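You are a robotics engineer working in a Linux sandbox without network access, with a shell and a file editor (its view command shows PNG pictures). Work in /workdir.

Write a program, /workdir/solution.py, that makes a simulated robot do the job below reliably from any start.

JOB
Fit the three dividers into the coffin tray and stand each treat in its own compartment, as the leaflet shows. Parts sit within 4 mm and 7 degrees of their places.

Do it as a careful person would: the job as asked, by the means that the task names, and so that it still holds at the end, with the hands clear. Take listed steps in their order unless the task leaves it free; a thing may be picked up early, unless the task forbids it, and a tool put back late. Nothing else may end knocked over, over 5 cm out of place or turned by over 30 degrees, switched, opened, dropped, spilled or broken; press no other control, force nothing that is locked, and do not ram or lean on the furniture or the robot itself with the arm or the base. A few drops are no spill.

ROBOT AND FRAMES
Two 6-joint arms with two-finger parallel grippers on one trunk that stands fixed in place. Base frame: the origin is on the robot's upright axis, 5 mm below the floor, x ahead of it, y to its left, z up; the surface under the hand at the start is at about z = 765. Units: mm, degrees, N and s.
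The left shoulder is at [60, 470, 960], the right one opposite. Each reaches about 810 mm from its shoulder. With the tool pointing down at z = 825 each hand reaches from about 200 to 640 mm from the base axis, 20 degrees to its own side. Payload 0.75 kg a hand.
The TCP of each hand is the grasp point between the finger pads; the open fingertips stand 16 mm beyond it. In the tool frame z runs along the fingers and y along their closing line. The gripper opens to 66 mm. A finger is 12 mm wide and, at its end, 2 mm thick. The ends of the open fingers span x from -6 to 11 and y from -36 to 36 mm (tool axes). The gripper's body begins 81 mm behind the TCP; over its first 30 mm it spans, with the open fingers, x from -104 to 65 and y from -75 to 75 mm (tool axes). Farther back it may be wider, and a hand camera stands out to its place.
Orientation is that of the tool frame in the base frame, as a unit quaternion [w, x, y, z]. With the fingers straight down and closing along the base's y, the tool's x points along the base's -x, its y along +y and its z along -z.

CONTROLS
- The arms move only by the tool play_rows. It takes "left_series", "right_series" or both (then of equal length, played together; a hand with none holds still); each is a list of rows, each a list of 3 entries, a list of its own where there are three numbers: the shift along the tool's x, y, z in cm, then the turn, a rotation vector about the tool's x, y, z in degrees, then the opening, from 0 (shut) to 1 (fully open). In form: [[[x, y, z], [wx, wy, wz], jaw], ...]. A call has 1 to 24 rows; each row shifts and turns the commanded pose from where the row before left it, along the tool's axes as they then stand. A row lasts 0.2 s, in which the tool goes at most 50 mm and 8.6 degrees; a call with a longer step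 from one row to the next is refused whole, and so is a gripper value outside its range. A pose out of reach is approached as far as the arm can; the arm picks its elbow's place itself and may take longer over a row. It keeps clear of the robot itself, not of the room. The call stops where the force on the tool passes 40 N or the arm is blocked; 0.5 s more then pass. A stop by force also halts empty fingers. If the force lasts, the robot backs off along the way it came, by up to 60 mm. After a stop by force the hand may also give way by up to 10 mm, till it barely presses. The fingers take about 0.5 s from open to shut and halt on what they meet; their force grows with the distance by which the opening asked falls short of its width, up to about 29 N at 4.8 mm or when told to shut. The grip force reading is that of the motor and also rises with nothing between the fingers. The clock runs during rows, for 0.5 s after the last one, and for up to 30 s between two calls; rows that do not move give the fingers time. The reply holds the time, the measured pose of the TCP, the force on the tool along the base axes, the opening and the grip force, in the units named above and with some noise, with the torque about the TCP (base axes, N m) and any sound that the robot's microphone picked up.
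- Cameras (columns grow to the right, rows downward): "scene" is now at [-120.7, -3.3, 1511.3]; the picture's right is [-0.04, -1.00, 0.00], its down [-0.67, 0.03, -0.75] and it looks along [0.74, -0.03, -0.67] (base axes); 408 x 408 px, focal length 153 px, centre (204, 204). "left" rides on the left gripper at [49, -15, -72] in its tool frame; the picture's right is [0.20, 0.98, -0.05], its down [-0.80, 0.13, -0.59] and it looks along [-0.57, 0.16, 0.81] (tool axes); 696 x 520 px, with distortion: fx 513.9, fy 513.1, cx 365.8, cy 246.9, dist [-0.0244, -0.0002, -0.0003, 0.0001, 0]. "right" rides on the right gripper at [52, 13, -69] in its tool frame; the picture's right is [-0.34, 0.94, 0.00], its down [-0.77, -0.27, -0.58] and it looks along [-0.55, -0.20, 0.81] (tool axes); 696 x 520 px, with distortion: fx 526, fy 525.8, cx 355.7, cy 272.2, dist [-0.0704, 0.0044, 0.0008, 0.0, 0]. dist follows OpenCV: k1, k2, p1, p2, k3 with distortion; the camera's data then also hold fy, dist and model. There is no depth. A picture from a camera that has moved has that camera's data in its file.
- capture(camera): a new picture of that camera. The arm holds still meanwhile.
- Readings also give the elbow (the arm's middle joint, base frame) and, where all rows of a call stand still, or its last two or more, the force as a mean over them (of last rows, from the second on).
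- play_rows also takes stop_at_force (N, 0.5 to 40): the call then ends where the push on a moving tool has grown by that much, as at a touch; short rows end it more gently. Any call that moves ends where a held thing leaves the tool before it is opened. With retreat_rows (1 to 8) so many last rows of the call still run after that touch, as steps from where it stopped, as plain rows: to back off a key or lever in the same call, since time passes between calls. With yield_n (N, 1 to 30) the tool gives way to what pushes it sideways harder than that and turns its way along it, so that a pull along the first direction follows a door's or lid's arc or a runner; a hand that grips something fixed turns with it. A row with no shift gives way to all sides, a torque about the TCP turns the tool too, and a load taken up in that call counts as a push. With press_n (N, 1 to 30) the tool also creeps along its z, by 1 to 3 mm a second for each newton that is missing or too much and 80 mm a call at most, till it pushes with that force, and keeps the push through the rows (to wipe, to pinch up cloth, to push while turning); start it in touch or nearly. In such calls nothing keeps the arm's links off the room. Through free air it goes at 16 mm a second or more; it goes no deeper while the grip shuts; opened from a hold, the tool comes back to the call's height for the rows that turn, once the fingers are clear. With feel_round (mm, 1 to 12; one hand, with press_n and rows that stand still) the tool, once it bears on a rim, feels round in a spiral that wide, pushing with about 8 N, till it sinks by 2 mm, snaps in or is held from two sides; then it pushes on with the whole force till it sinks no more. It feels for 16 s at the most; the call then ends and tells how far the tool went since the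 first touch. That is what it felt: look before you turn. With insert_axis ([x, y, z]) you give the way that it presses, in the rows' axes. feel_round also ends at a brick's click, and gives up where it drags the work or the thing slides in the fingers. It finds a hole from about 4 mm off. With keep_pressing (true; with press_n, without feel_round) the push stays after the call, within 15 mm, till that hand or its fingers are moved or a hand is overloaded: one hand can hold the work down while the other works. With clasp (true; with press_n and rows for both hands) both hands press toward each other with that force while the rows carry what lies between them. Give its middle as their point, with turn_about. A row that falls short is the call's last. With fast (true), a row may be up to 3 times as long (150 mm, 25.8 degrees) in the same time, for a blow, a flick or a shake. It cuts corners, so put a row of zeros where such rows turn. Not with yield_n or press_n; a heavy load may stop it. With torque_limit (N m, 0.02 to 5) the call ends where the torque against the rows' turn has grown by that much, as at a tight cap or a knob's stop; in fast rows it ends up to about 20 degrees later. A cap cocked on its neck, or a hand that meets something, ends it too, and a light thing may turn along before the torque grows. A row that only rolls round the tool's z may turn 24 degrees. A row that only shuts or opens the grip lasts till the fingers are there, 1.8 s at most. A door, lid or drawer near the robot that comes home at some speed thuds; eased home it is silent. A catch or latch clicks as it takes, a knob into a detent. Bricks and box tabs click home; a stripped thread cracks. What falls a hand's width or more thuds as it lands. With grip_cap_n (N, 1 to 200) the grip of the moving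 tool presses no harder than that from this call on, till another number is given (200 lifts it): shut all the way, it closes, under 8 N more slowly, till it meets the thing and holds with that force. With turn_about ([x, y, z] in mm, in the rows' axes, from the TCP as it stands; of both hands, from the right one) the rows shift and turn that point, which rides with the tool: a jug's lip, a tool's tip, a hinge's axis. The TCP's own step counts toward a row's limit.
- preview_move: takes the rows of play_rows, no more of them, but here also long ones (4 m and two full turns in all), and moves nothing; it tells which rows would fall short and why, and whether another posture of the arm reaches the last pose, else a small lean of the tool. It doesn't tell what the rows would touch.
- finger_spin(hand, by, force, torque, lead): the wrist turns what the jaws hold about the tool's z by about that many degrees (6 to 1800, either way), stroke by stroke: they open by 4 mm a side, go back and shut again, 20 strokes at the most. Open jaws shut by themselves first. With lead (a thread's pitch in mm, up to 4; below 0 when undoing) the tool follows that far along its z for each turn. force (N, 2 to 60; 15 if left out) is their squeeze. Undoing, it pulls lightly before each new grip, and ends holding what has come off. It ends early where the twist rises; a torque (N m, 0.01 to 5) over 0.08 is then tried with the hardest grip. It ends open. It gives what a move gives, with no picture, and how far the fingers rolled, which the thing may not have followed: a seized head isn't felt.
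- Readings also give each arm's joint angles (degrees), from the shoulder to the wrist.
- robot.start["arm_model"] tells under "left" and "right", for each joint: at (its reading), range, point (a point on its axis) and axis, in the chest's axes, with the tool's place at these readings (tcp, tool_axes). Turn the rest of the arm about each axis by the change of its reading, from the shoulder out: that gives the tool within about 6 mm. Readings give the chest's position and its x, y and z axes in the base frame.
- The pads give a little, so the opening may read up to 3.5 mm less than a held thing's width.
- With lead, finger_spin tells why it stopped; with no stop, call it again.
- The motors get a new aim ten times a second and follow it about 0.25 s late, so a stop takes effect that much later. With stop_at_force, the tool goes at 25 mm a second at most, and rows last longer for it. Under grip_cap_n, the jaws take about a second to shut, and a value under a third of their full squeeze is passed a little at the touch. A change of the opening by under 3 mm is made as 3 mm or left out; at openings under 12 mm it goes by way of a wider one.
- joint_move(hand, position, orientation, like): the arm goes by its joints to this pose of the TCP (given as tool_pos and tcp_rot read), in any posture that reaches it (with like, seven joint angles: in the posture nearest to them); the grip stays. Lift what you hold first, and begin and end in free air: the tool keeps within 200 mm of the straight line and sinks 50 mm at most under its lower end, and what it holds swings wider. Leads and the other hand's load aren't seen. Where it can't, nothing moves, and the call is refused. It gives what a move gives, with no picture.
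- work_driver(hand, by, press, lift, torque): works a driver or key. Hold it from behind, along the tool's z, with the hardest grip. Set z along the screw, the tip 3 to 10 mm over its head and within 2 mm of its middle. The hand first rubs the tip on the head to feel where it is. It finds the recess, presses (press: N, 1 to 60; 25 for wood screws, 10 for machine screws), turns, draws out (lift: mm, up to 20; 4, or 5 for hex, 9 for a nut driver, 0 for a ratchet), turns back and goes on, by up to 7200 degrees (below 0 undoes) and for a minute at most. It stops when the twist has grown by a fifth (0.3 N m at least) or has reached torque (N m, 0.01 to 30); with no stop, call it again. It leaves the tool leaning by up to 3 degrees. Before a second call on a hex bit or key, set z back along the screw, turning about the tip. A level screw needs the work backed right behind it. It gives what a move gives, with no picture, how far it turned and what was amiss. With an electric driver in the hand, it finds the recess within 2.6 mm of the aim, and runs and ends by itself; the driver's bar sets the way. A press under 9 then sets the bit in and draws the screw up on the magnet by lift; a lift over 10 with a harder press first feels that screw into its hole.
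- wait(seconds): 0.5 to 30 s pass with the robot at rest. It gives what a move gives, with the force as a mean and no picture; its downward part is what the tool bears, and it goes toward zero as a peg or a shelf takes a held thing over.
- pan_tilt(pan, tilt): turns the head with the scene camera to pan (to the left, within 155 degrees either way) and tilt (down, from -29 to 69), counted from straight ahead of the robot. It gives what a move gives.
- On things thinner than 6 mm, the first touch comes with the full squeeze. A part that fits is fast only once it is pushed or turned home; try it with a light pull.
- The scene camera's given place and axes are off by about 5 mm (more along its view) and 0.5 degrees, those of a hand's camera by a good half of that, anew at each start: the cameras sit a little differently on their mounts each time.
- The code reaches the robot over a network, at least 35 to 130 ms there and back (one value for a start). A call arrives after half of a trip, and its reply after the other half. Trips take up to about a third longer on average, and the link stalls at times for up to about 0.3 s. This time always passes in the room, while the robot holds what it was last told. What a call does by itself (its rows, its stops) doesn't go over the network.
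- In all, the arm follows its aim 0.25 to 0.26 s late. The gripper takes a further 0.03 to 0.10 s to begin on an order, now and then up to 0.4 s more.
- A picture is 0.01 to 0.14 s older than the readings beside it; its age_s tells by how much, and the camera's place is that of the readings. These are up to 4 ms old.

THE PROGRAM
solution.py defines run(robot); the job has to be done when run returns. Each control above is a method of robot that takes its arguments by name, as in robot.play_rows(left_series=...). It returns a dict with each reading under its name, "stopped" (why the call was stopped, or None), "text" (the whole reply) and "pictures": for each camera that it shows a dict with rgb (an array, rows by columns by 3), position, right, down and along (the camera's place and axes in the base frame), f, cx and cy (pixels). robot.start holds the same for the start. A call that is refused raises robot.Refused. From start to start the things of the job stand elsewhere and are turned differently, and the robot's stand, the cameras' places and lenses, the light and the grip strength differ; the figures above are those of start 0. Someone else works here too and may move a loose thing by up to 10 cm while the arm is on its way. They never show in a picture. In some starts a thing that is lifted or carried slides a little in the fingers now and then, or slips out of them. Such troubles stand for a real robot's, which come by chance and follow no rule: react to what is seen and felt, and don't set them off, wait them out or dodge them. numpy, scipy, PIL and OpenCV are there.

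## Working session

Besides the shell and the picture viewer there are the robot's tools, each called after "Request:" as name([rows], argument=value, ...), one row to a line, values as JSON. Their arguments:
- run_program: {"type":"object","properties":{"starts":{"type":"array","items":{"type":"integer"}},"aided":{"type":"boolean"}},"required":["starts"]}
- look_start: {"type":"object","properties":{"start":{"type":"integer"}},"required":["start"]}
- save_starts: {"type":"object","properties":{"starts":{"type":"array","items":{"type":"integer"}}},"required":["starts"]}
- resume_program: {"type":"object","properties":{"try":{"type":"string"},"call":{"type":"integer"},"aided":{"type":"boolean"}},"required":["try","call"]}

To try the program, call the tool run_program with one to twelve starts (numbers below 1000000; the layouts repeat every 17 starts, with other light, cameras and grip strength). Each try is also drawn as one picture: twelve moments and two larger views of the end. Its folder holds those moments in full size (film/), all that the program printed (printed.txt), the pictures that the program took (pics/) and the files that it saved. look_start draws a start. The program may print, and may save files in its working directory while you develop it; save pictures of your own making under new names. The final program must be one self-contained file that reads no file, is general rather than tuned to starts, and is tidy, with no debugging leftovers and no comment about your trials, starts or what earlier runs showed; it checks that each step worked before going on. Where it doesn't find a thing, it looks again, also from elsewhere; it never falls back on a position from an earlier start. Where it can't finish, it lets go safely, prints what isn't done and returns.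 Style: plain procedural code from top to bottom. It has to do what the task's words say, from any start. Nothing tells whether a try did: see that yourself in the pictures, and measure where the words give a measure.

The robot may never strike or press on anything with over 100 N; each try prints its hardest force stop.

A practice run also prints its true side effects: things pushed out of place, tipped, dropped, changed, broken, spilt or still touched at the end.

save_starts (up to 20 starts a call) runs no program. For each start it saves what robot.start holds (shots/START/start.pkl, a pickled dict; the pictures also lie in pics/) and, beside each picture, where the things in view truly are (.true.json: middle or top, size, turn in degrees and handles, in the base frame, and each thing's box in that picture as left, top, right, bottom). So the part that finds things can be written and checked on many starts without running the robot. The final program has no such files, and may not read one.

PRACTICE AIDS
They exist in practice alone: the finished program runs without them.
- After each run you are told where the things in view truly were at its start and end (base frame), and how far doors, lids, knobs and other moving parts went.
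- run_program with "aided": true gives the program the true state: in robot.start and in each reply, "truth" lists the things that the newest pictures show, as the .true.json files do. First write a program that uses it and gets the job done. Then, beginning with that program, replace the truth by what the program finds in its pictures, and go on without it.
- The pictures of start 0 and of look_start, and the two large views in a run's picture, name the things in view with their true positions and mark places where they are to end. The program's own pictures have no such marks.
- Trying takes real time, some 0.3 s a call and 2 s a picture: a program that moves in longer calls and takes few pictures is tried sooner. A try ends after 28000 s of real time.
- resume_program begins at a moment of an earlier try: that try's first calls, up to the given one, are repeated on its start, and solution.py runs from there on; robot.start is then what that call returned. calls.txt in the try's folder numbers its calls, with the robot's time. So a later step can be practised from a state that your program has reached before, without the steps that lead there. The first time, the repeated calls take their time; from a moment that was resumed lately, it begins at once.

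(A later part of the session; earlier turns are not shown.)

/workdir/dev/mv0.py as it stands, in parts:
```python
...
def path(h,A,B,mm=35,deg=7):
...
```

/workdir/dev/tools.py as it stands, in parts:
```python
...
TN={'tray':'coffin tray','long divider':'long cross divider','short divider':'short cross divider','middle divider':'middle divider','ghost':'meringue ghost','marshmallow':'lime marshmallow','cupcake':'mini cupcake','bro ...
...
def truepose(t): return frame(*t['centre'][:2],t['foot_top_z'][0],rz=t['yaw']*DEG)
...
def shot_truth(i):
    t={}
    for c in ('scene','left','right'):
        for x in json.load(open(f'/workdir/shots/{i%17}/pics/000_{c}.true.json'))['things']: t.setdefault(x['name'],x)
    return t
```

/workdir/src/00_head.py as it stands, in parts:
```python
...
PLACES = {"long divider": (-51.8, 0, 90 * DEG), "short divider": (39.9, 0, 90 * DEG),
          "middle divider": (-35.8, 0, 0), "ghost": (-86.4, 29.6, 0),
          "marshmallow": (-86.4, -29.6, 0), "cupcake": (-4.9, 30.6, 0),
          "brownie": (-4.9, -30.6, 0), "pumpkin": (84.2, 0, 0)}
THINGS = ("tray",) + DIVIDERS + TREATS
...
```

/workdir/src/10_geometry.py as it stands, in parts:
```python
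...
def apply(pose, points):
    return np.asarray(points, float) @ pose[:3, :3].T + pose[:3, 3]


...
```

```bash
cd /workdir && cat src/40_vision.py src/60_motion.py && cat dev/tools.py dev/mont.py
```

```text
# ---------------------------------------------------------------- matching edges

RADII = (24, 12, 6, 3, 1.5)  # px by which the levels of the edge maps forgive a miss
UNSEEN = 90  # an edge map's value where the picture tells nothing
FIT_NOISE = np.diag(doubt(0.1, 0.1, 0.05, 0.05) ** 2)


def finger_mask(picture, hand):
    """The pixels that the hand's own fingers cover."""
    mask = np.zeros(picture["rgb"].shape[:2], "u1")
    share = np.linspace(0, 1, 30)[:, None, None, None]
    for finger in hand_parts(hand, W["gap"][hand])[:2]:
        corners = apply(inv(camera(hand)) @ where(hand), finger)
        points = (corners[:, None] * share + corners * (1 - share)).reshape(-1, 3)
        points = points[np.abs(points[:, :2]).max(1) < 1.45 * points[:, 2]]
        cv2.fillConvexPoly(mask, cv2.convexHull(project(picture, points).astype("i4")), 1)
    return cv2.dilate(mask, np.ones((11, 11), "u1")) > 0


def prepare(picture, hand):
    """A view: the picture with its gradients and, for twelve directions, maps of sharp edges."""
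    image = cv2.GaussianBlur(np.log(np.asarray(picture["rgb"], "f4") + 40), (0, 0), 0.8)
    gx, gy = cv2.Scharr(image, -1, 1, 0) / 32, cv2.Scharr(image, -1, 0, 1) / 32
    mean = np.full((1, 3), 1 / 3, "f4")
    xx, xy, yy = (cv2.GaussianBlur(cv2.transform(g, mean), (0, 0), 0.7) for g in (gx * gx, gx * gy, gy * gy))
    turns = [(float(np.cos(a)), float(np.sin(a))) for a in np.arange(12) * np.pi / 12]
    slope = [np.sqrt(np.maximum(xx * c * c + xy * 2 * c * s + yy * s * s, 0)) for c, s in turns]
    maps = np.zeros((len(RADII), 12) + xx.shape, "u1")
    for k in range(12):
        ground = np.maximum(cv2.GaussianBlur(slope[k], (0, 0), 3), 2 * slope[k - 6])
        ridge = np.maximum(slope[k] - ground - 0.002, 0)
        ridge = (255 * ridge / (ridge + 0.008)).astype("u1")
        for level, radius in enumerate(RADII):
            size = int(radius / 2) * 2 + 1
            maps[level, k] = cv2.blur(cv2.dilate(ridge, np.ones((size, size), "u1")), (size, size))
    return dict(picture, hand=hand, gx=gx, gy=gy, maps=maps, mask=finger_mask(picture, hand))


def pixel_index(view, uv):
    """Rows and columns of these pixels, and which of them show the room."""
    rows, columns = view["mask"].shape
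    u, v = np.rint(uv[..., 0]).astype(int), np.rint(uv[..., 1]).astype(int)
    row, column = v.clip(4, rows - 5), u.clip(4, columns - 5)
    return row, column, (row == v) & (column == u) & ~view["mask"][row, column]


def edge_support(view, level, uv, normal):
    """From 0 to 1, how much of an edge with that normal lies at each pixel."""
    row, column, shown = pixel_index(view, uv)
    direction = np.rint(np.arctan2(normal[..., 1], normal[..., 0]) * 12 / np.pi).astype(int) % 12
    return np.where(shown, view["maps"][level][direction, row, column], UNSEEN) / 255


def linearise(view, pose, points, directions):
    """Pixels and normals of edge points, and their motion along the normals with the pose."""
    uv = project(view, apply(pose, points))
    along = project(view, apply(pose, points + 0.1 * directions)) - uv
    normal = np.c_[-along[:, 1], along[:, 0]] / (norm(along, axis=1)[:, None] + 1e-9)
    moved = [project(view, apply(pose @ frame(*step), points)) - uv for step in 1e-4 * np.eye(6)]
    return uv, normal, np.stack([(m * normal).sum(1) for m in moved], -1) / 1e-4


def search(view, pose, prior, points, directions, finest):
    """The change of pose that lays the edges best on the picture's, by ever finer sampling."""
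    uv, normal, motion = linearise(view, pose, points, directions)
    spread = np.sqrt(((motion @ prior) * motion).sum(1))
    size = np.array(view["mask"].shape[::-1])
    near = (np.abs(uv - size / 2) < size / 2 + spread[:, None]).all(1)
    keep = np.flatnonzero(near & ((spread > 10) | pixel_index(view, uv)[2]))
    if len(keep) < 8:
        return np.zeros(6)
    keep = keep[::1 + len(keep) // 300]
    points, normal, motion = points[keep].astype("f4"), normal[keep], motion[keep]
    first = min(sum(radius > 1.2 * np.median(spread[keep]) for radius in RADII), finest - 1)
    firmness, random = inv(prior), W["random"]
    count = 3000 if first < 2 else 1000
    tries = random.standard_normal((count, 6)) @ np.linalg.cholesky(prior).T
    tries *= np.linspace(0, 1.6, count)[:, None]
    for level in np.repeat(np.arange(first, finest + 1), 3):
        turns = (pose[:3, :3] @ Rotation.from_rotvec(tries[:, 3:]).as_matrix()).astype("f4")
        seen = points @ turns.transpose(0, 2, 1) + apply(pose, tries[:, :3]).astype("f4")[:, None]
        score = edge_support(view, level, project(view, seen), normal).mean(1) * min(len(points), 150)
        best = tries[np.argsort(0.5 * ((tries @ firmness) * tries).sum(1) - score)[:40]]
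        step = np.linalg.cholesky(inv(2 * firmness + motion.T @ motion * 6 / len(points) / RADII[level] ** 2))
        tries = np.vstack([best, np.repeat(best, 10, 0) + random.standard_normal((400, 6)) @ step.T])
    return best[0]


def nearest_edges(view, uv, normal, reach):
    """How far along each normal the picture's edge lies, and how clear it is."""
    way = np.arange(-reach - 1, reach + 1.01, 0.5)
    along = np.c_[normal[:, 1], -normal[:, 0]]
    slope = 0
    for aside in (-1.5, 0, 1.5):
        at = ((uv + aside * along)[:, None] + way[:, None] * normal[:, None]).astype("f4")
        slope = slope + cv2.remap(view["gx"], at, None, cv2.INTER_CUBIC) * normal[:, None, :1]
        slope = slope + cv2.remap(view["gy"], at, None, cv2.INTER_CUBIC) * normal[:, None, 1:]
    slope = np.sqrt((slope ** 2).mean(2)) / 3
    way, before, here, after = way[2:-2], slope[:, 1:-3], slope[:, 2:-2], slope[:, 3:-1]
    merit = ((here >= before) & (here > after)) * here / (here + 0.02) * np.exp(-(way / reach) ** 2)
    pick = np.arange(len(uv)), merit.argmax(1)
    before, here, after = before[pick], here[pick], after[pick]
    fine = (0.25 * (before - after) / np.minimum(before - 2 * here + after, -1e-9)).clip(-0.5, 0.5)
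    return way[pick[1]] + fine, (merit[pick] > 0) * here ** 2 / (here ** 2 + 0.015 ** 2)


def fit_edges(view, pose, prior, edges_from, roughness=0.0):
    """Fits a shape whose visible edges edges_from(pose) gives. None if too little is in view."""
    slack = max(1.0, roughness * view["f"] / norm(pose[:3, 3]))
    points, directions, _ = edges_from(pose)
    if len(points) < 12:
        return None
    shift = search(view, pose, prior, points, directions, 4 if slack < 1.5 else 3)
    points, directions, numbers = edges_from(pose @ frame(*shift))
    firmness = inv(prior)
    for reach in np.array([4, 3, 2, 2]) * slack:
        uv, normal, motion = linearise(view, pose @ frame(*shift), points, directions)
        shown = pixel_index(view, uv)[2]
        if shown.sum() < 12:
            return None
        motion, edge = motion[shown], numbers[shown]
        offset, clear = nearest_edges(view, uv[shown], normal[shown], reach)
        step = np.zeros(6)
        for _ in range(4):
            weight = clear / (1 + ((offset - motion @ step) / (0.35 * reach)) ** 2) ** 2
            weight /= slack ** 2 * (0.4 ** 2 + 0.3 ** 2 * np.bincount(edge, weight)[edge])
            information = motion.T @ (motion * weight[:, None])
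            step = np.linalg.solve(information + firmness, motion.T @ (weight * offset) - firmness @ shift)
        shift = unframe(frame(*shift) @ frame(*step))
    good = (np.abs(offset - motion @ step) < 1.2 * slack) & (clear > 0.25)
    return {"shift": shift, "information": information, "quality": good.mean(), "good": good,
            "points": points[shown], "uv": uv[shown]}


def fit_thing(view, name, pose, prior, screens):
    """Fits a thing; screens are the solids that may hide it, in the camera's frame."""
    def edges_from(at):
        edges = visible_edges(name, inv(at)[:3, 3])
        seen = ~hidden(apply(at, edges[0]) * scale(), np.zeros(3), screens, -0.4)
        return tuple(part[seen] for part in edges)

    return fit_edges(view, pose, prior, edges_from, ROUGHNESS.get(name, 0.0))


def screens_for(view, name):
    other = OTHER[view["hand"]]
    return placed(thing_solids([name]) + hand_solids(other, where(other)), inv(camera(view["hand"])))


def track(view, name):
    """Updates a thing from a view. True if it was seen, False if missed, None if out of sight."""
    pose, slopes = expected(view["hand"], name)
    screens = screens_for(view, name)
    own = slopes[:, AT[name]]
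    if W["on"][name] in HANDS:
        astray = doubt(4, 5, 6, 0) if name in TREATS else np.array([6, 0.5, 5, 2 * DEG, 7 * DEG, DEG])
    else:
        astray = doubt(6, 0, 0, 0 if name in TREATS else 4)
    best = None
    for extra in (np.zeros(6), astray):
        prior = slopes @ W["P"] @ slopes.T + own @ np.diag(extra ** 2) @ own.T + FIT_NOISE
        fit = fit_thing(view, name, pose, prior, screens)
        if fit and (best is None or fit["quality"] > best[0]["quality"] + 0.1 and len(fit["good"]) > 50):
            best = fit, prior, extra
        if best is None or len(best[0]["good"]) < 30:
            return None
        if best[0]["quality"] > 0.8:
            break
    fit, prior, extra = best
    if fit["quality"] < (0.7 if extra.any() else 0.6):
        return False if len(fit["good"]) > 60 else None
    loosen(name, extra)
    fuse(slopes, prior, fit)
    return True


def take(hand):
    picture = W["robot"].capture(camera=hand)["pictures"][hand]
    note_joints(hand, given_camera(picture) @ inv(W["bracket"][hand]))
    return prepare(picture, hand)


def look(hand, *names):
    """Takes a picture and updates the tray and the named things. The view tells which were seen."""
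    view = take(hand)
    view["seen"] = {name: track(view, name) for name in dict.fromkeys(("tray",) + names) if name in W["on"]}
    view["camera"] = camera(hand)
    return view


def find_own_fingers(view):
    """Measures how the camera sits on its hand, by the open fingertips."""
    hand = view["hand"]
    pose, slopes = expected(hand, hand)
    prior = slopes @ W["P"] @ slopes.T + np.diag(doubt(0.3, 0.4, 0.15, 0.15) ** 2)
    unmasked = dict(view, mask=np.zeros_like(view["mask"]))
    fit = fit_edges(unmasked, pose, prior, lambda _: fingertip_edges(FULL_GAP))
    if fit is None or fit["quality"] < 0.8:
        return False
    fuse(slopes, prior, fit)
    return True


# ---------------------------------------------------------------- moving

def read_pose(reply, hand):
    w, x, y, z = reply[hand + "_tcp_rot"]
    pose = frame(*reply[hand + "_tool_pos"])
    pose[:3, :3] = Rotation.from_quat([x, y, z, w]).as_matrix()
    return pose


def begin(robot):
    start = robot.start
    W.clear()
    W.update({"robot": robot, "random": np.random.default_rng(0), "on": {}, "base": {}, "fixed": [],
              "hand clouds": {}, "x": np.zeros(2 + 6 * len(BLOCKS))})
    W["x"][:2] = 760, 1
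    W["P"] = np.diag(np.r_[10, 0.06, np.zeros(6 * len(BLOCKS))] ** 2)
    for key in ("shoulder", "q", "aim", "gap", "jaw", "bracket", "lens", "sag", "play"):
        W[key] = {}
    for hand in HANDS:
        model = start["arm_model"][hand]
        point = np.array(model["point"])
        upper = point[3] - point[1]
        crook = np.arccos(upper[2] / norm(upper)) * np.sign(upper[:2] @ (point[5] - point[1])[:2])
        crook -= model["at"][1] * DEG
        W["links"] = (norm(upper) * np.sin(crook), norm(upper) * np.cos(crook),
                      norm(point[5] - point[3]), norm(model["tcp"] - point[5]))
        W["shoulder"][hand] = start["chest position"] + point[1]
    for hand in HANDS:
        W["aim"][hand] = read_pose(start, hand)
        W["q"][hand] = inverse(hand, W["aim"][hand])
        W["gap"][hand] = W["jaw"][hand] = FULL_GAP
        W["lens"][hand] = start["pictures"][hand]
        W["bracket"][hand] = inv(W["aim"][hand]) @ given_camera(start["pictures"][hand])
        W["sag"][hand] = np.array([0, 0.5, -0.1, -0.1, 0.2, 0]) * DEG
        W["play"][hand] = np.array([0.3, 0.65, 0.3, 0.35, 0.2, 0.45]) * DEG
        loosen((hand, "joints"), np.array([0.8, 0.6, 0.8, 2.2, 1.8, 3]) * DEG)
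        loosen((hand, "mount"), doubt(2, 3.5, 0.3, 0.3))
        loosen((hand, "flex"), FLEX)


def play(hand, aims, **options):
    """Plays one row for each of these commanded poses. False if the call was cut short."""
    for first in range(0, len(aims), 24):
        rows = []
        for aim in aims[first:first + 24]:
            step = unframe(inv(W["aim"][hand]) @ aim)
            step *= min(1, 49 / (norm(step[:3]) + 1e-9), 8.5 * DEG / (norm(step[3:]) + 1e-9))
            step = step.round(7)
            rows.append([(step[:3] / 10).tolist(), (step[3:] / DEG).tolist(), float(W["jaw"][hand] / FULL_GAP)])
            W["aim"][hand] = W["aim"][hand] @ frame(*step)
        reply = W["robot"].play_rows(**{hand + "_series": rows}, **options)
        for each in HANDS:
            W["gap"][each] = reply[each + "_opening"]
        note_joints(hand, read_pose(reply, hand))
        if reply["stopped"] or "out of reach" in reply["text"]:
            W["aim"][hand] = read_pose(reply, hand)
            return False
    return True


def set_jaw(hand, gap, rows=2, **options):
    W["jaw"][hand] = min(gap, FULL_GAP)
    return play(hand, [W["aim"][hand]] * rows, **options)


def waypoints(hand, start, goal, pace, eased=False):
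    """Poses from start to goal, at most pace mm apart, that keep the wrist on a straight line."""
    wrist = W["links"][3]

    def numbers(pose):
        angles = Rotation.from_matrix(pose[:3, :3] @ TOOL_DOWN).as_euler("ZYX")
        centre = pose[:3, 3] - wrist * pose[:3, 2]
        out = centre - W["shoulder"][hand]
        waist = np.arctan2(out[1], out[0])
        return np.r_[centre[:2], pose[2, 3], waist + wrap(angles[0] - waist), angles[1:]]

    a, b = numbers(start), numbers(goal)
    way = max(norm(goal[:3, 3] - start[:3, 3]), norm((b - a)[:3]), 300 * norm((b - a)[3:]))
    shares = np.linspace(0, 1, int(way / pace * (1.5 if eased else 1)) + 2)[1:]
    poses = []
    for share in shares ** 2 * (3 - 2 * shares) if eased else shares:
        now = a + (b - a) * share
        pose = np.eye(4)
        pose[:3, :3] = Rotation.from_euler("ZYX", now[3:]).as_matrix() @ TOOL_DOWN
        pose[:3, 3] = *(now[:2] + wrist * pose[:2, 2]), now[2]
        poses.append(pose)
    return poses


def follow(hand, poses, learn=False):
    """Leads the true tool through the poses; each joint is aimed past its friction and sag."""
    unflex = inv(frame(*W["x"][AT[hand, "flex"]]))
    joints = np.array([inverse(hand, pose @ unflex) for pose in poses]) - W["x"][AT[hand, "joints"]]
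    steps = np.diff(np.vstack([W["q"][hand], joints]), axis=0)
    ways = np.clip(steps * min(len(poses), 4) / (0.08 * DEG), -1, 1)
    aims = [forward(hand, q) for q in joints - W["sag"][hand] + ways * W["play"][hand]]
    if not play(hand, aims + aims[-1:]):
        return False
    if learn:
        miss = np.clip(joints[-1] - W["q"][hand], -1.5 * DEG, 1.5 * DEG) * (np.abs(ways[-1]) == 1)
        W["sag"][hand] -= 0.35 * miss
        W["play"][hand] = np.clip(W["play"][hand] + 0.12 * ways[-1] * miss, 0.1 * DEG, 1.1 * DEG)
    return True


def move(hand, goal, pace=8.0, learn=True):
    return follow(hand, waypoints(hand, where(hand), goal, pace, eased=pace > 10), learn and pace <= 10)


def apart(a, b):
    """How far two poses differ, with a degree counted as 1 mm."""
    step = unframe(inv(a) @ b)
    return max(norm(step[:3]), norm(step[3:]) / DEG)


def settle(hand, goal, within=1.0, tries=4, pace=6.0):
    """Moves to the goal and corrects until the tool is there. False if a call was cut short."""
    for _ in range(tries):
        if not move(hand, goal, pace):
            return False
        if apart(where(hand), goal) < within:
            break
    return True
import sys,pickle,json,time,glob
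sys.path.insert(0,'/workdir/dev')
import numpy as np,cv2,sol
from sol import *
np.set_printoptions(precision=2,suppress=True,linewidth=200)
TN={'tray':'coffin tray','long divider':'long cross divider','short divider':'short cross divider','middle divider':'middle divider','ghost':'meringue ghost','marshmallow':'lime marshmallow','cupcake':'mini cupcake','brownie':'cobweb brownie','pumpkin':'pumpkin cake'}
RUNS=('004_start0','004_start1','004_start3','004_start6','004_start14')
class Fake:
    def __init__(s,start): s.start=start
def draw(pic,uv,good=None,im=None):
    im=pic['rgb'][...,::-1].copy() if im is None else im
    for i,p in enumerate(uv): cv2.circle(im,(int(p[0]*8),int(p[1]*8)),8,(0,255,0) if good is None or good[i] else (255,0,255),-1,cv2.LINE_AA,3)
    return im
def tile(ims,cols,sc,out='/workdir/v/a.png',flip=True,labels=None):
    ims=[cv2.resize(i[::-1,::-1] if flip else i,None,fx=sc,fy=sc,interpolation=cv2.INTER_AREA) for i in ims]
    for im,l in zip(ims,labels or []): cv2.putText(im,str(l),(3,14),0,.5,(0,255,255),1)
    while len(ims)%cols: ims.append(ims[0]*0)
    cv2.imwrite(out,np.vstack([np.hstack(ims[i:i+cols]) for i in range(0,len(ims),cols)]))
def truepose(t): return frame(*t['centre'][:2],t['foot_top_z'][0],rz=t['yaw']*DEG)
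def oldviews(run):
    L=pickle.load(open(f'/workdir/runs/{run}/log.pkl','rb'));T={};out=[]
    for t,r in L:
        for x in r.get('truth',[]): T[x['name']]=x
    for t,r in L:
        if t[0]!='cap': last=(t,r)
        elif t[1]!='scene': out.append((t[1],r['pictures'][t[1]],last[1],last[0]))
    return out,T,L[0][1]
def shot_truth(i):
    t={}
    for c in ('scene','left','right'):
        for x in json.load(open(f'/workdir/shots/{i%17}/pics/000_{c}.true.json'))['things']: t.setdefault(x['name'],x)
    return t
import sys,cv2,numpy as np
# usage: mont.py out cols scale files...
out,cols,sc=sys.argv[1],int(sys.argv[2]),float(sys.argv[3])
ims=[]
for f in sys.argv[4:]:
    im=cv2.imread(f)
    if im.shape[:2]==(520,696): im=im[::-1,::-1].copy()
    im=cv2.resize(im,(int(696*sc),int(520*sc)),interpolation=cv2.INTER_AREA if sc<1 else cv2.INTER_CUBIC)
    cv2.putText(im,'/'.join(f.split('/')[-3:]).replace('pics/','').replace('runs/',''),(4,14),0,0.45,(0,255,255),1)
    ims.append(im)
while len(ims)%cols: ims.append(ims[0]*0)
cv2.imwrite(out,np.vstack([np.hstack(ims[i:i+cols]) for i in range(0,len(ims),cols)]))
```

```bash
cd /workdir && cat dev/ortho.py | head -50; cat /tmp/a.py; ls runs runs/004_start0 runs/004_start0/pics | head -80; python3 -c "
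import json;print(json.dumps(json.load(open('shots/0/pics/000_scene.true.json')))[:3000])"
```

```text
import json,pickle,numpy as np,cv2
def truth(i):
    t={}
    for c in ('scene','left','right'):
        for x in json.load(open(f'/workdir/shots/{i}/pics/000_{c}.true.json'))['things']: t.setdefault(x['name'],x)
    return t
if __name__=='__main__':
  ims=[]
  for i in range(17):
    s=pickle.load(open(f'shots/{i}/start.pkl','rb'));t=truth(i);p=s['pictures']['scene'];z=t['coffin tray']['foot_top_z'][0]
    k=2.7
    X,Y=np.meshgrid(np.arange(850,150,-k),np.arange(550,-550,-k),indexing='ij')
    P=np.stack([X,Y,X*0+z],-1)-p['position'];d=P@p['along']
    im=cv2.remap(p['rgb'][...,::-1].copy(),(p['cx']-.5+p['f']*(P@p['right'])/d).astype('f4'),(p['cy']-.5+p['f']*(P@p['down'])/d).astype('f4'),cv2.INTER_CUBIC)
    for sy in(470,-470):
        for r,c in((595,(0,255,0)),(695,(0,255,255))): cv2.circle(im,(int((550-sy)/k),int((850-60)/k)),int(r/k),c,1)
    cv2.putText(im,str(i),(5,250),0,0.7,(0,0,255),2);ims.append(im)
  ims+= [ims[0]*0]*3
  cv2.imwrite('v/a.png',np.vstack([np.hstack(ims[r*4:r*4+4]) for r in range(5)]))
import sys;sys.path.insert(0,'/workdir/dev')
from tools import *
fits=[];of=sol.fit_thing
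def ft(view,name,pose,prior,screens):
    f=of(view,name,pose,prior,screens)
    if f: fits.append((name,f,pose))
    return f
sol.fit_thing=ft;ims=[];Q={};prof={}
for run in RUNS:
    V,T,start=oldviews(run);begin(Fake(start));t0=time.time()
    print(run,[find_own_fingers(prepare(start['pictures'][h],h)) for h in HANDS])
    put('tray','table',frame(8,-6,760-T['coffin tray']['foot_top_z'][0])@truepose(T['coffin tray'])@frame(rz=.05),doubt(10,0,0,5))
    for vi,(h,pic,r,tag) in enumerate(V):
        for e in HANDS: note_joints(e,read_pose(r,e))
        W['robot'].capture=lambda camera:{'pictures':{h:pic}}
        if vi==6:
            for n in THINGS[1:]: put(n,'table',frame(2,-1,1)@truepose(T[TN[n]]),doubt(3,2,.2,0 if n in TREATS else 2))
        fits.clear();v=look(h,*(THINGS if vi>=6 else ()))
        im=None
        for n,f,p in fits:
            im=draw(pic,f['uv'],f['good'],im);Q.setdefault(n,[]).append(f['quality'])
            if n in TREATS and f['quality']>.6 and norm(p[:3,3])<260:
                G=p@frame(*f['shift']);P,D,I=visible_edges(n,inv(G)[:3,3]);uv,nr,mo=linearise(v,G,P,D);k=pixel_index(v,uv)[2];pp=v['f']/norm(G[:3,3])
                o,c=nearest_edges(v,uv[k],nr[k],1.5*pp);sg=np.sign(((uv[k]-uv.mean(0))*nr[k]).sum(1));prof.setdefault(n,[]).append(np.c_[P[k][:,2],o*sg/pp][c>.5])
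        if False in v['seen'].values(): print(vi,[n for n,s in v['seen'].items() if s is False],end=';');ims.append(im)
    print('\n',time.time()-t0,'table',table_z()-T['coffin tray']['foot_top_z'][0],'scale',scale()*269-T['coffin tray']['size'][0])
    print([ (n[:4],(where(n)[:3,3]-truepose(T[TN[n]])[:3,3]).round(1).tolist()) for n in THINGS])
print({n:np.percentile(q,[10,50]) for n,q in Q.items()})
for n,p in prof.items():
    p=np.vstack(p);print(n,[(z,round(float(np.median(p[np.abs(p[:,0]-z)<1,1])),1)) for l in LOBES[n] for r,z in l if (np.abs(p[:,0]-z)<1).sum()>5])
tile(ims[:12],4,.6)
runs:
002_start1
003_start0
004_start0
004_start1
004_start14
004_start3
004_start6
005_start0
006_start1

runs/004_start0:
calls.txt
film
film.png
log.pkl
pics
printed.txt
solution.py

runs/004_start0/pics:
000_left.json
000_left.png
000_right.json
000_right.png
000_scene.json
000_scene.png
005_scene.json
005_scene.png
007_left.json
007_left.png
009_left.json
009_left.png
012_left.json
012_left.png
014_left.json
014_left.png
016_left.json
016_left.png
018_left.json
018_left.png
021_left.json
021_left.png
023_left.json
023_left.png
026_left.json
026_left.png
028_left.json
028_left.png
030_left.json
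030_left.png
033_left.json
033_left.png
035_left.json
035_left.png
038_left.json
038_left.png
040_left.json
040_left.png
043_left.json
043_left.png
045_left.json
045_left.png
047_left.json
047_left.png
050_left.json
050_left.png
054_right.json
054_right.png
056_right.json
056_right.png
059_right.json
059_right.png
061_right.json
061_right.png
064_right.json
064_right.png
066_right.json
066_right.png
069_right.json
{"time_s": 0.0, "things": [{"name": "coffin tray", "centre": [409.0, 60.0, 782.0], "size": [269.0, 164.0, 33.0], "yaw": -84.0, "tilt": 0, "foot_top_z": [765.0, 798.0], "box": [167, 225, 216, 252]}, {"name": "long cross divider", "centre": [399.0, 330.0, 786.0], "size": [147.0, 5.0, 30.0], "yaw": 151.0, "tilt": 0, "foot_top_z": [771.0, 801.0], "box": [133, 228, 153, 251]}, {"name": "short cross divider", "centre": [440.0, 403.0, 786.0], "size": [114.0, 5.0, 30.0], "yaw": 151.0, "tilt": 0, "foot_top_z": [771.0, 801.0], "box": [124, 225, 141, 242]}, {"name": "middle divider", "centre": [420.0, 366.0, 786.0], "size": [172.0, 5.0, 30.0], "yaw": 151.0, "tilt": 0, "foot_top_z": [771.0, 801.0], "box": [125, 224, 149, 250]}, {"name": "meringue ghost", "centre": [365.0, -226.0, 798.0], "size": [36.0, 36.0, 50.0], "yaw": -66.0, "tilt": 0, "foot_top_z": [773.0, 823.0], "box": [240, 236, 246, 245]}, {"name": "lime marshmallow", "centre": [371.0, -160.0, 791.0], "size": [33.0, 33.0, 36.0], "yaw": -81.0, "tilt": 0, "foot_top_z": [773.0, 809.0], "box": [228, 236, 235, 244]}, {"name": "mini cupcake", "centre": [508.0, -235.0, 797.0], "size": [38.0, 38.0, 47.0], "yaw": 86.0, "tilt": 0, "foot_top_z": [773.0, 820.0], "box": [237, 217, 243, 225]}, {"name": "cobweb brownie", "centre": [416.0, -225.0, 788.0], "size": [36.0, 36.0, 30.0], "yaw": -94.0, "tilt": 0, "foot_top_z": [773.0,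 803.0], "box": [238, 229, 245, 237]}, {"name": "pumpkin cake", "centre": [494.0, -142.0, 793.0], "size": [39.0, 39.0, 40.0], "yaw": 84.0, "tilt": 0, "foot_top_z": [773.0, 813.0], "box": [222, 220, 228, 227]}, {"name": "white serving slab", "centre": [425.0, -205.0, 769.0], "size": [134.0, 200.0, 8.0], "yaw": -83.0, "tilt": 0, "foot_top_z": [765.0, 773.0], "box": [223, 221, 254, 251]}, {"name": "divider holder", "centre": [420.0, 366.0, 772.0], "size": [115.0, 80.0, 14.0], "yaw": -119.0, "tilt": 0, "foot_top_z": [765.0, 779.0], "box": [129, 230, 151, 247]}, {"name": "sweets board leaflet", "centre": [681.0, -83.0, 892.0], "size": [403.0, 185.0, 255.0], "yaw": -89.0, "tilt": 0, "foot_top_z": [765.0, 1020.0], "box": [181, 169, 245, 216]}]}
```

View /workdir/start0/pics/000_scene.png

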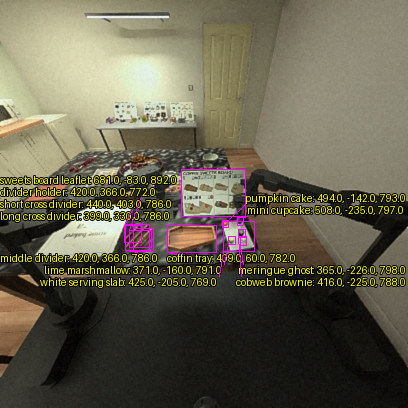

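```bash
cd /workdir && python3 dev/ortho.py && cat > /tmp/b.py <<'E'
import sys;sys.path.insert(0,'/workdir/dev')
from tools import *
for i in range(17):
    t=shot_truth(i);tr=t['coffin tray'];s=tr['size'][0]/269;T=truepose(tr)
    def rr(p): return '%3d/%3d'%(norm(np.array(p[:2])-[60,470]),norm(np.array(p[:2])-[60,-470]))
    print(i,tr['centre'][:2],tr['yaw'],round(s,2),' | '.join(n[:3]+' '+rr(t[TN[n]]['centre'])+'>'+rr(apply(T,[PLACES[n][0]*s,PLACES[n][1]*s,0])) for n in THINGS[1:]))
E
python3 /tmp/b.py
```

```text
0 [409.0, 60.0] -84.0 1.0 lon 366/868>496/675 | sho 385/952>571/604 | mid 374/910>509/662 | mar 702/439>451/687 | gho 759/390>489/720 | bro 780/432>517/619 | cup 835/505>552/658 | pum 750/544>609/571
1 [468.0, -138.0] -69.0 0.95 lon 981/411>684/543 | sho 917/443>769/515 | mid 944/420>699/537 | mar 513/683>645/531 | gho 626/741>659/582 | bro 584/799>721/499 | cup 553/632>734/555 | pum 560/719>810/506
2 [547.0, -45.0] -79.0 1.07 lon 881/501>662/675 | sho 970/505>745/626 | mid 925/501>676/666 | mar 575/879>614/672 | gho 497/882>652/723 | bro 639/917>687/621 | cup 545/807>722/677 | pum 616/963>786/606
3 [460.0, -126.0] -95.0 1.0 lon 712/757>678/565 | sho 690/852>749/499 | mid 708/796>690/553 | mar 985/481>632/574 | gho 927/490>673/611 | bro 952/318>695/510 | cup 921/417>733/552 | pum 887/359>785/471Traceback (most recent call last):
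  File "/tmp/b.py", line 6, in <module>
    print(i,tr['centre'][:2],tr['yaw'],round(s,2),' | '.join(n[:3]+' '+rr(t[TN[n]]['centre'])+'>'+rr(apply(T,[PLACES[n][0]*s,PLACES[n][1]*s,0])) for n in THINGS[1:]))
                                                  ~~~~~~~~~~^^^^^^^^^^^^^^^^^^^^^^^^^^^^^^^^^^^^^^^^^^^^^^^^^^^^^^^^^^^^^^^^^^^^^^^^^^^^^^^^^^^^^^^^^^^^^^^^^^^^^^^^^
  File "/tmp/b.py", line 6, in <genexpr>
    print(i,tr['centre'][:2],tr['yaw'],round(s,2),' | '.join(n[:3]+' '+rr(t[TN[n]]['centre'])+'>'+rr(apply(T,[PLACES[n][0]*s,PLACES[n][1]*s,0])) for n in THINGS[1:]))
                                                                          ~^^^^^^^
KeyError: 'short cross divider'
```

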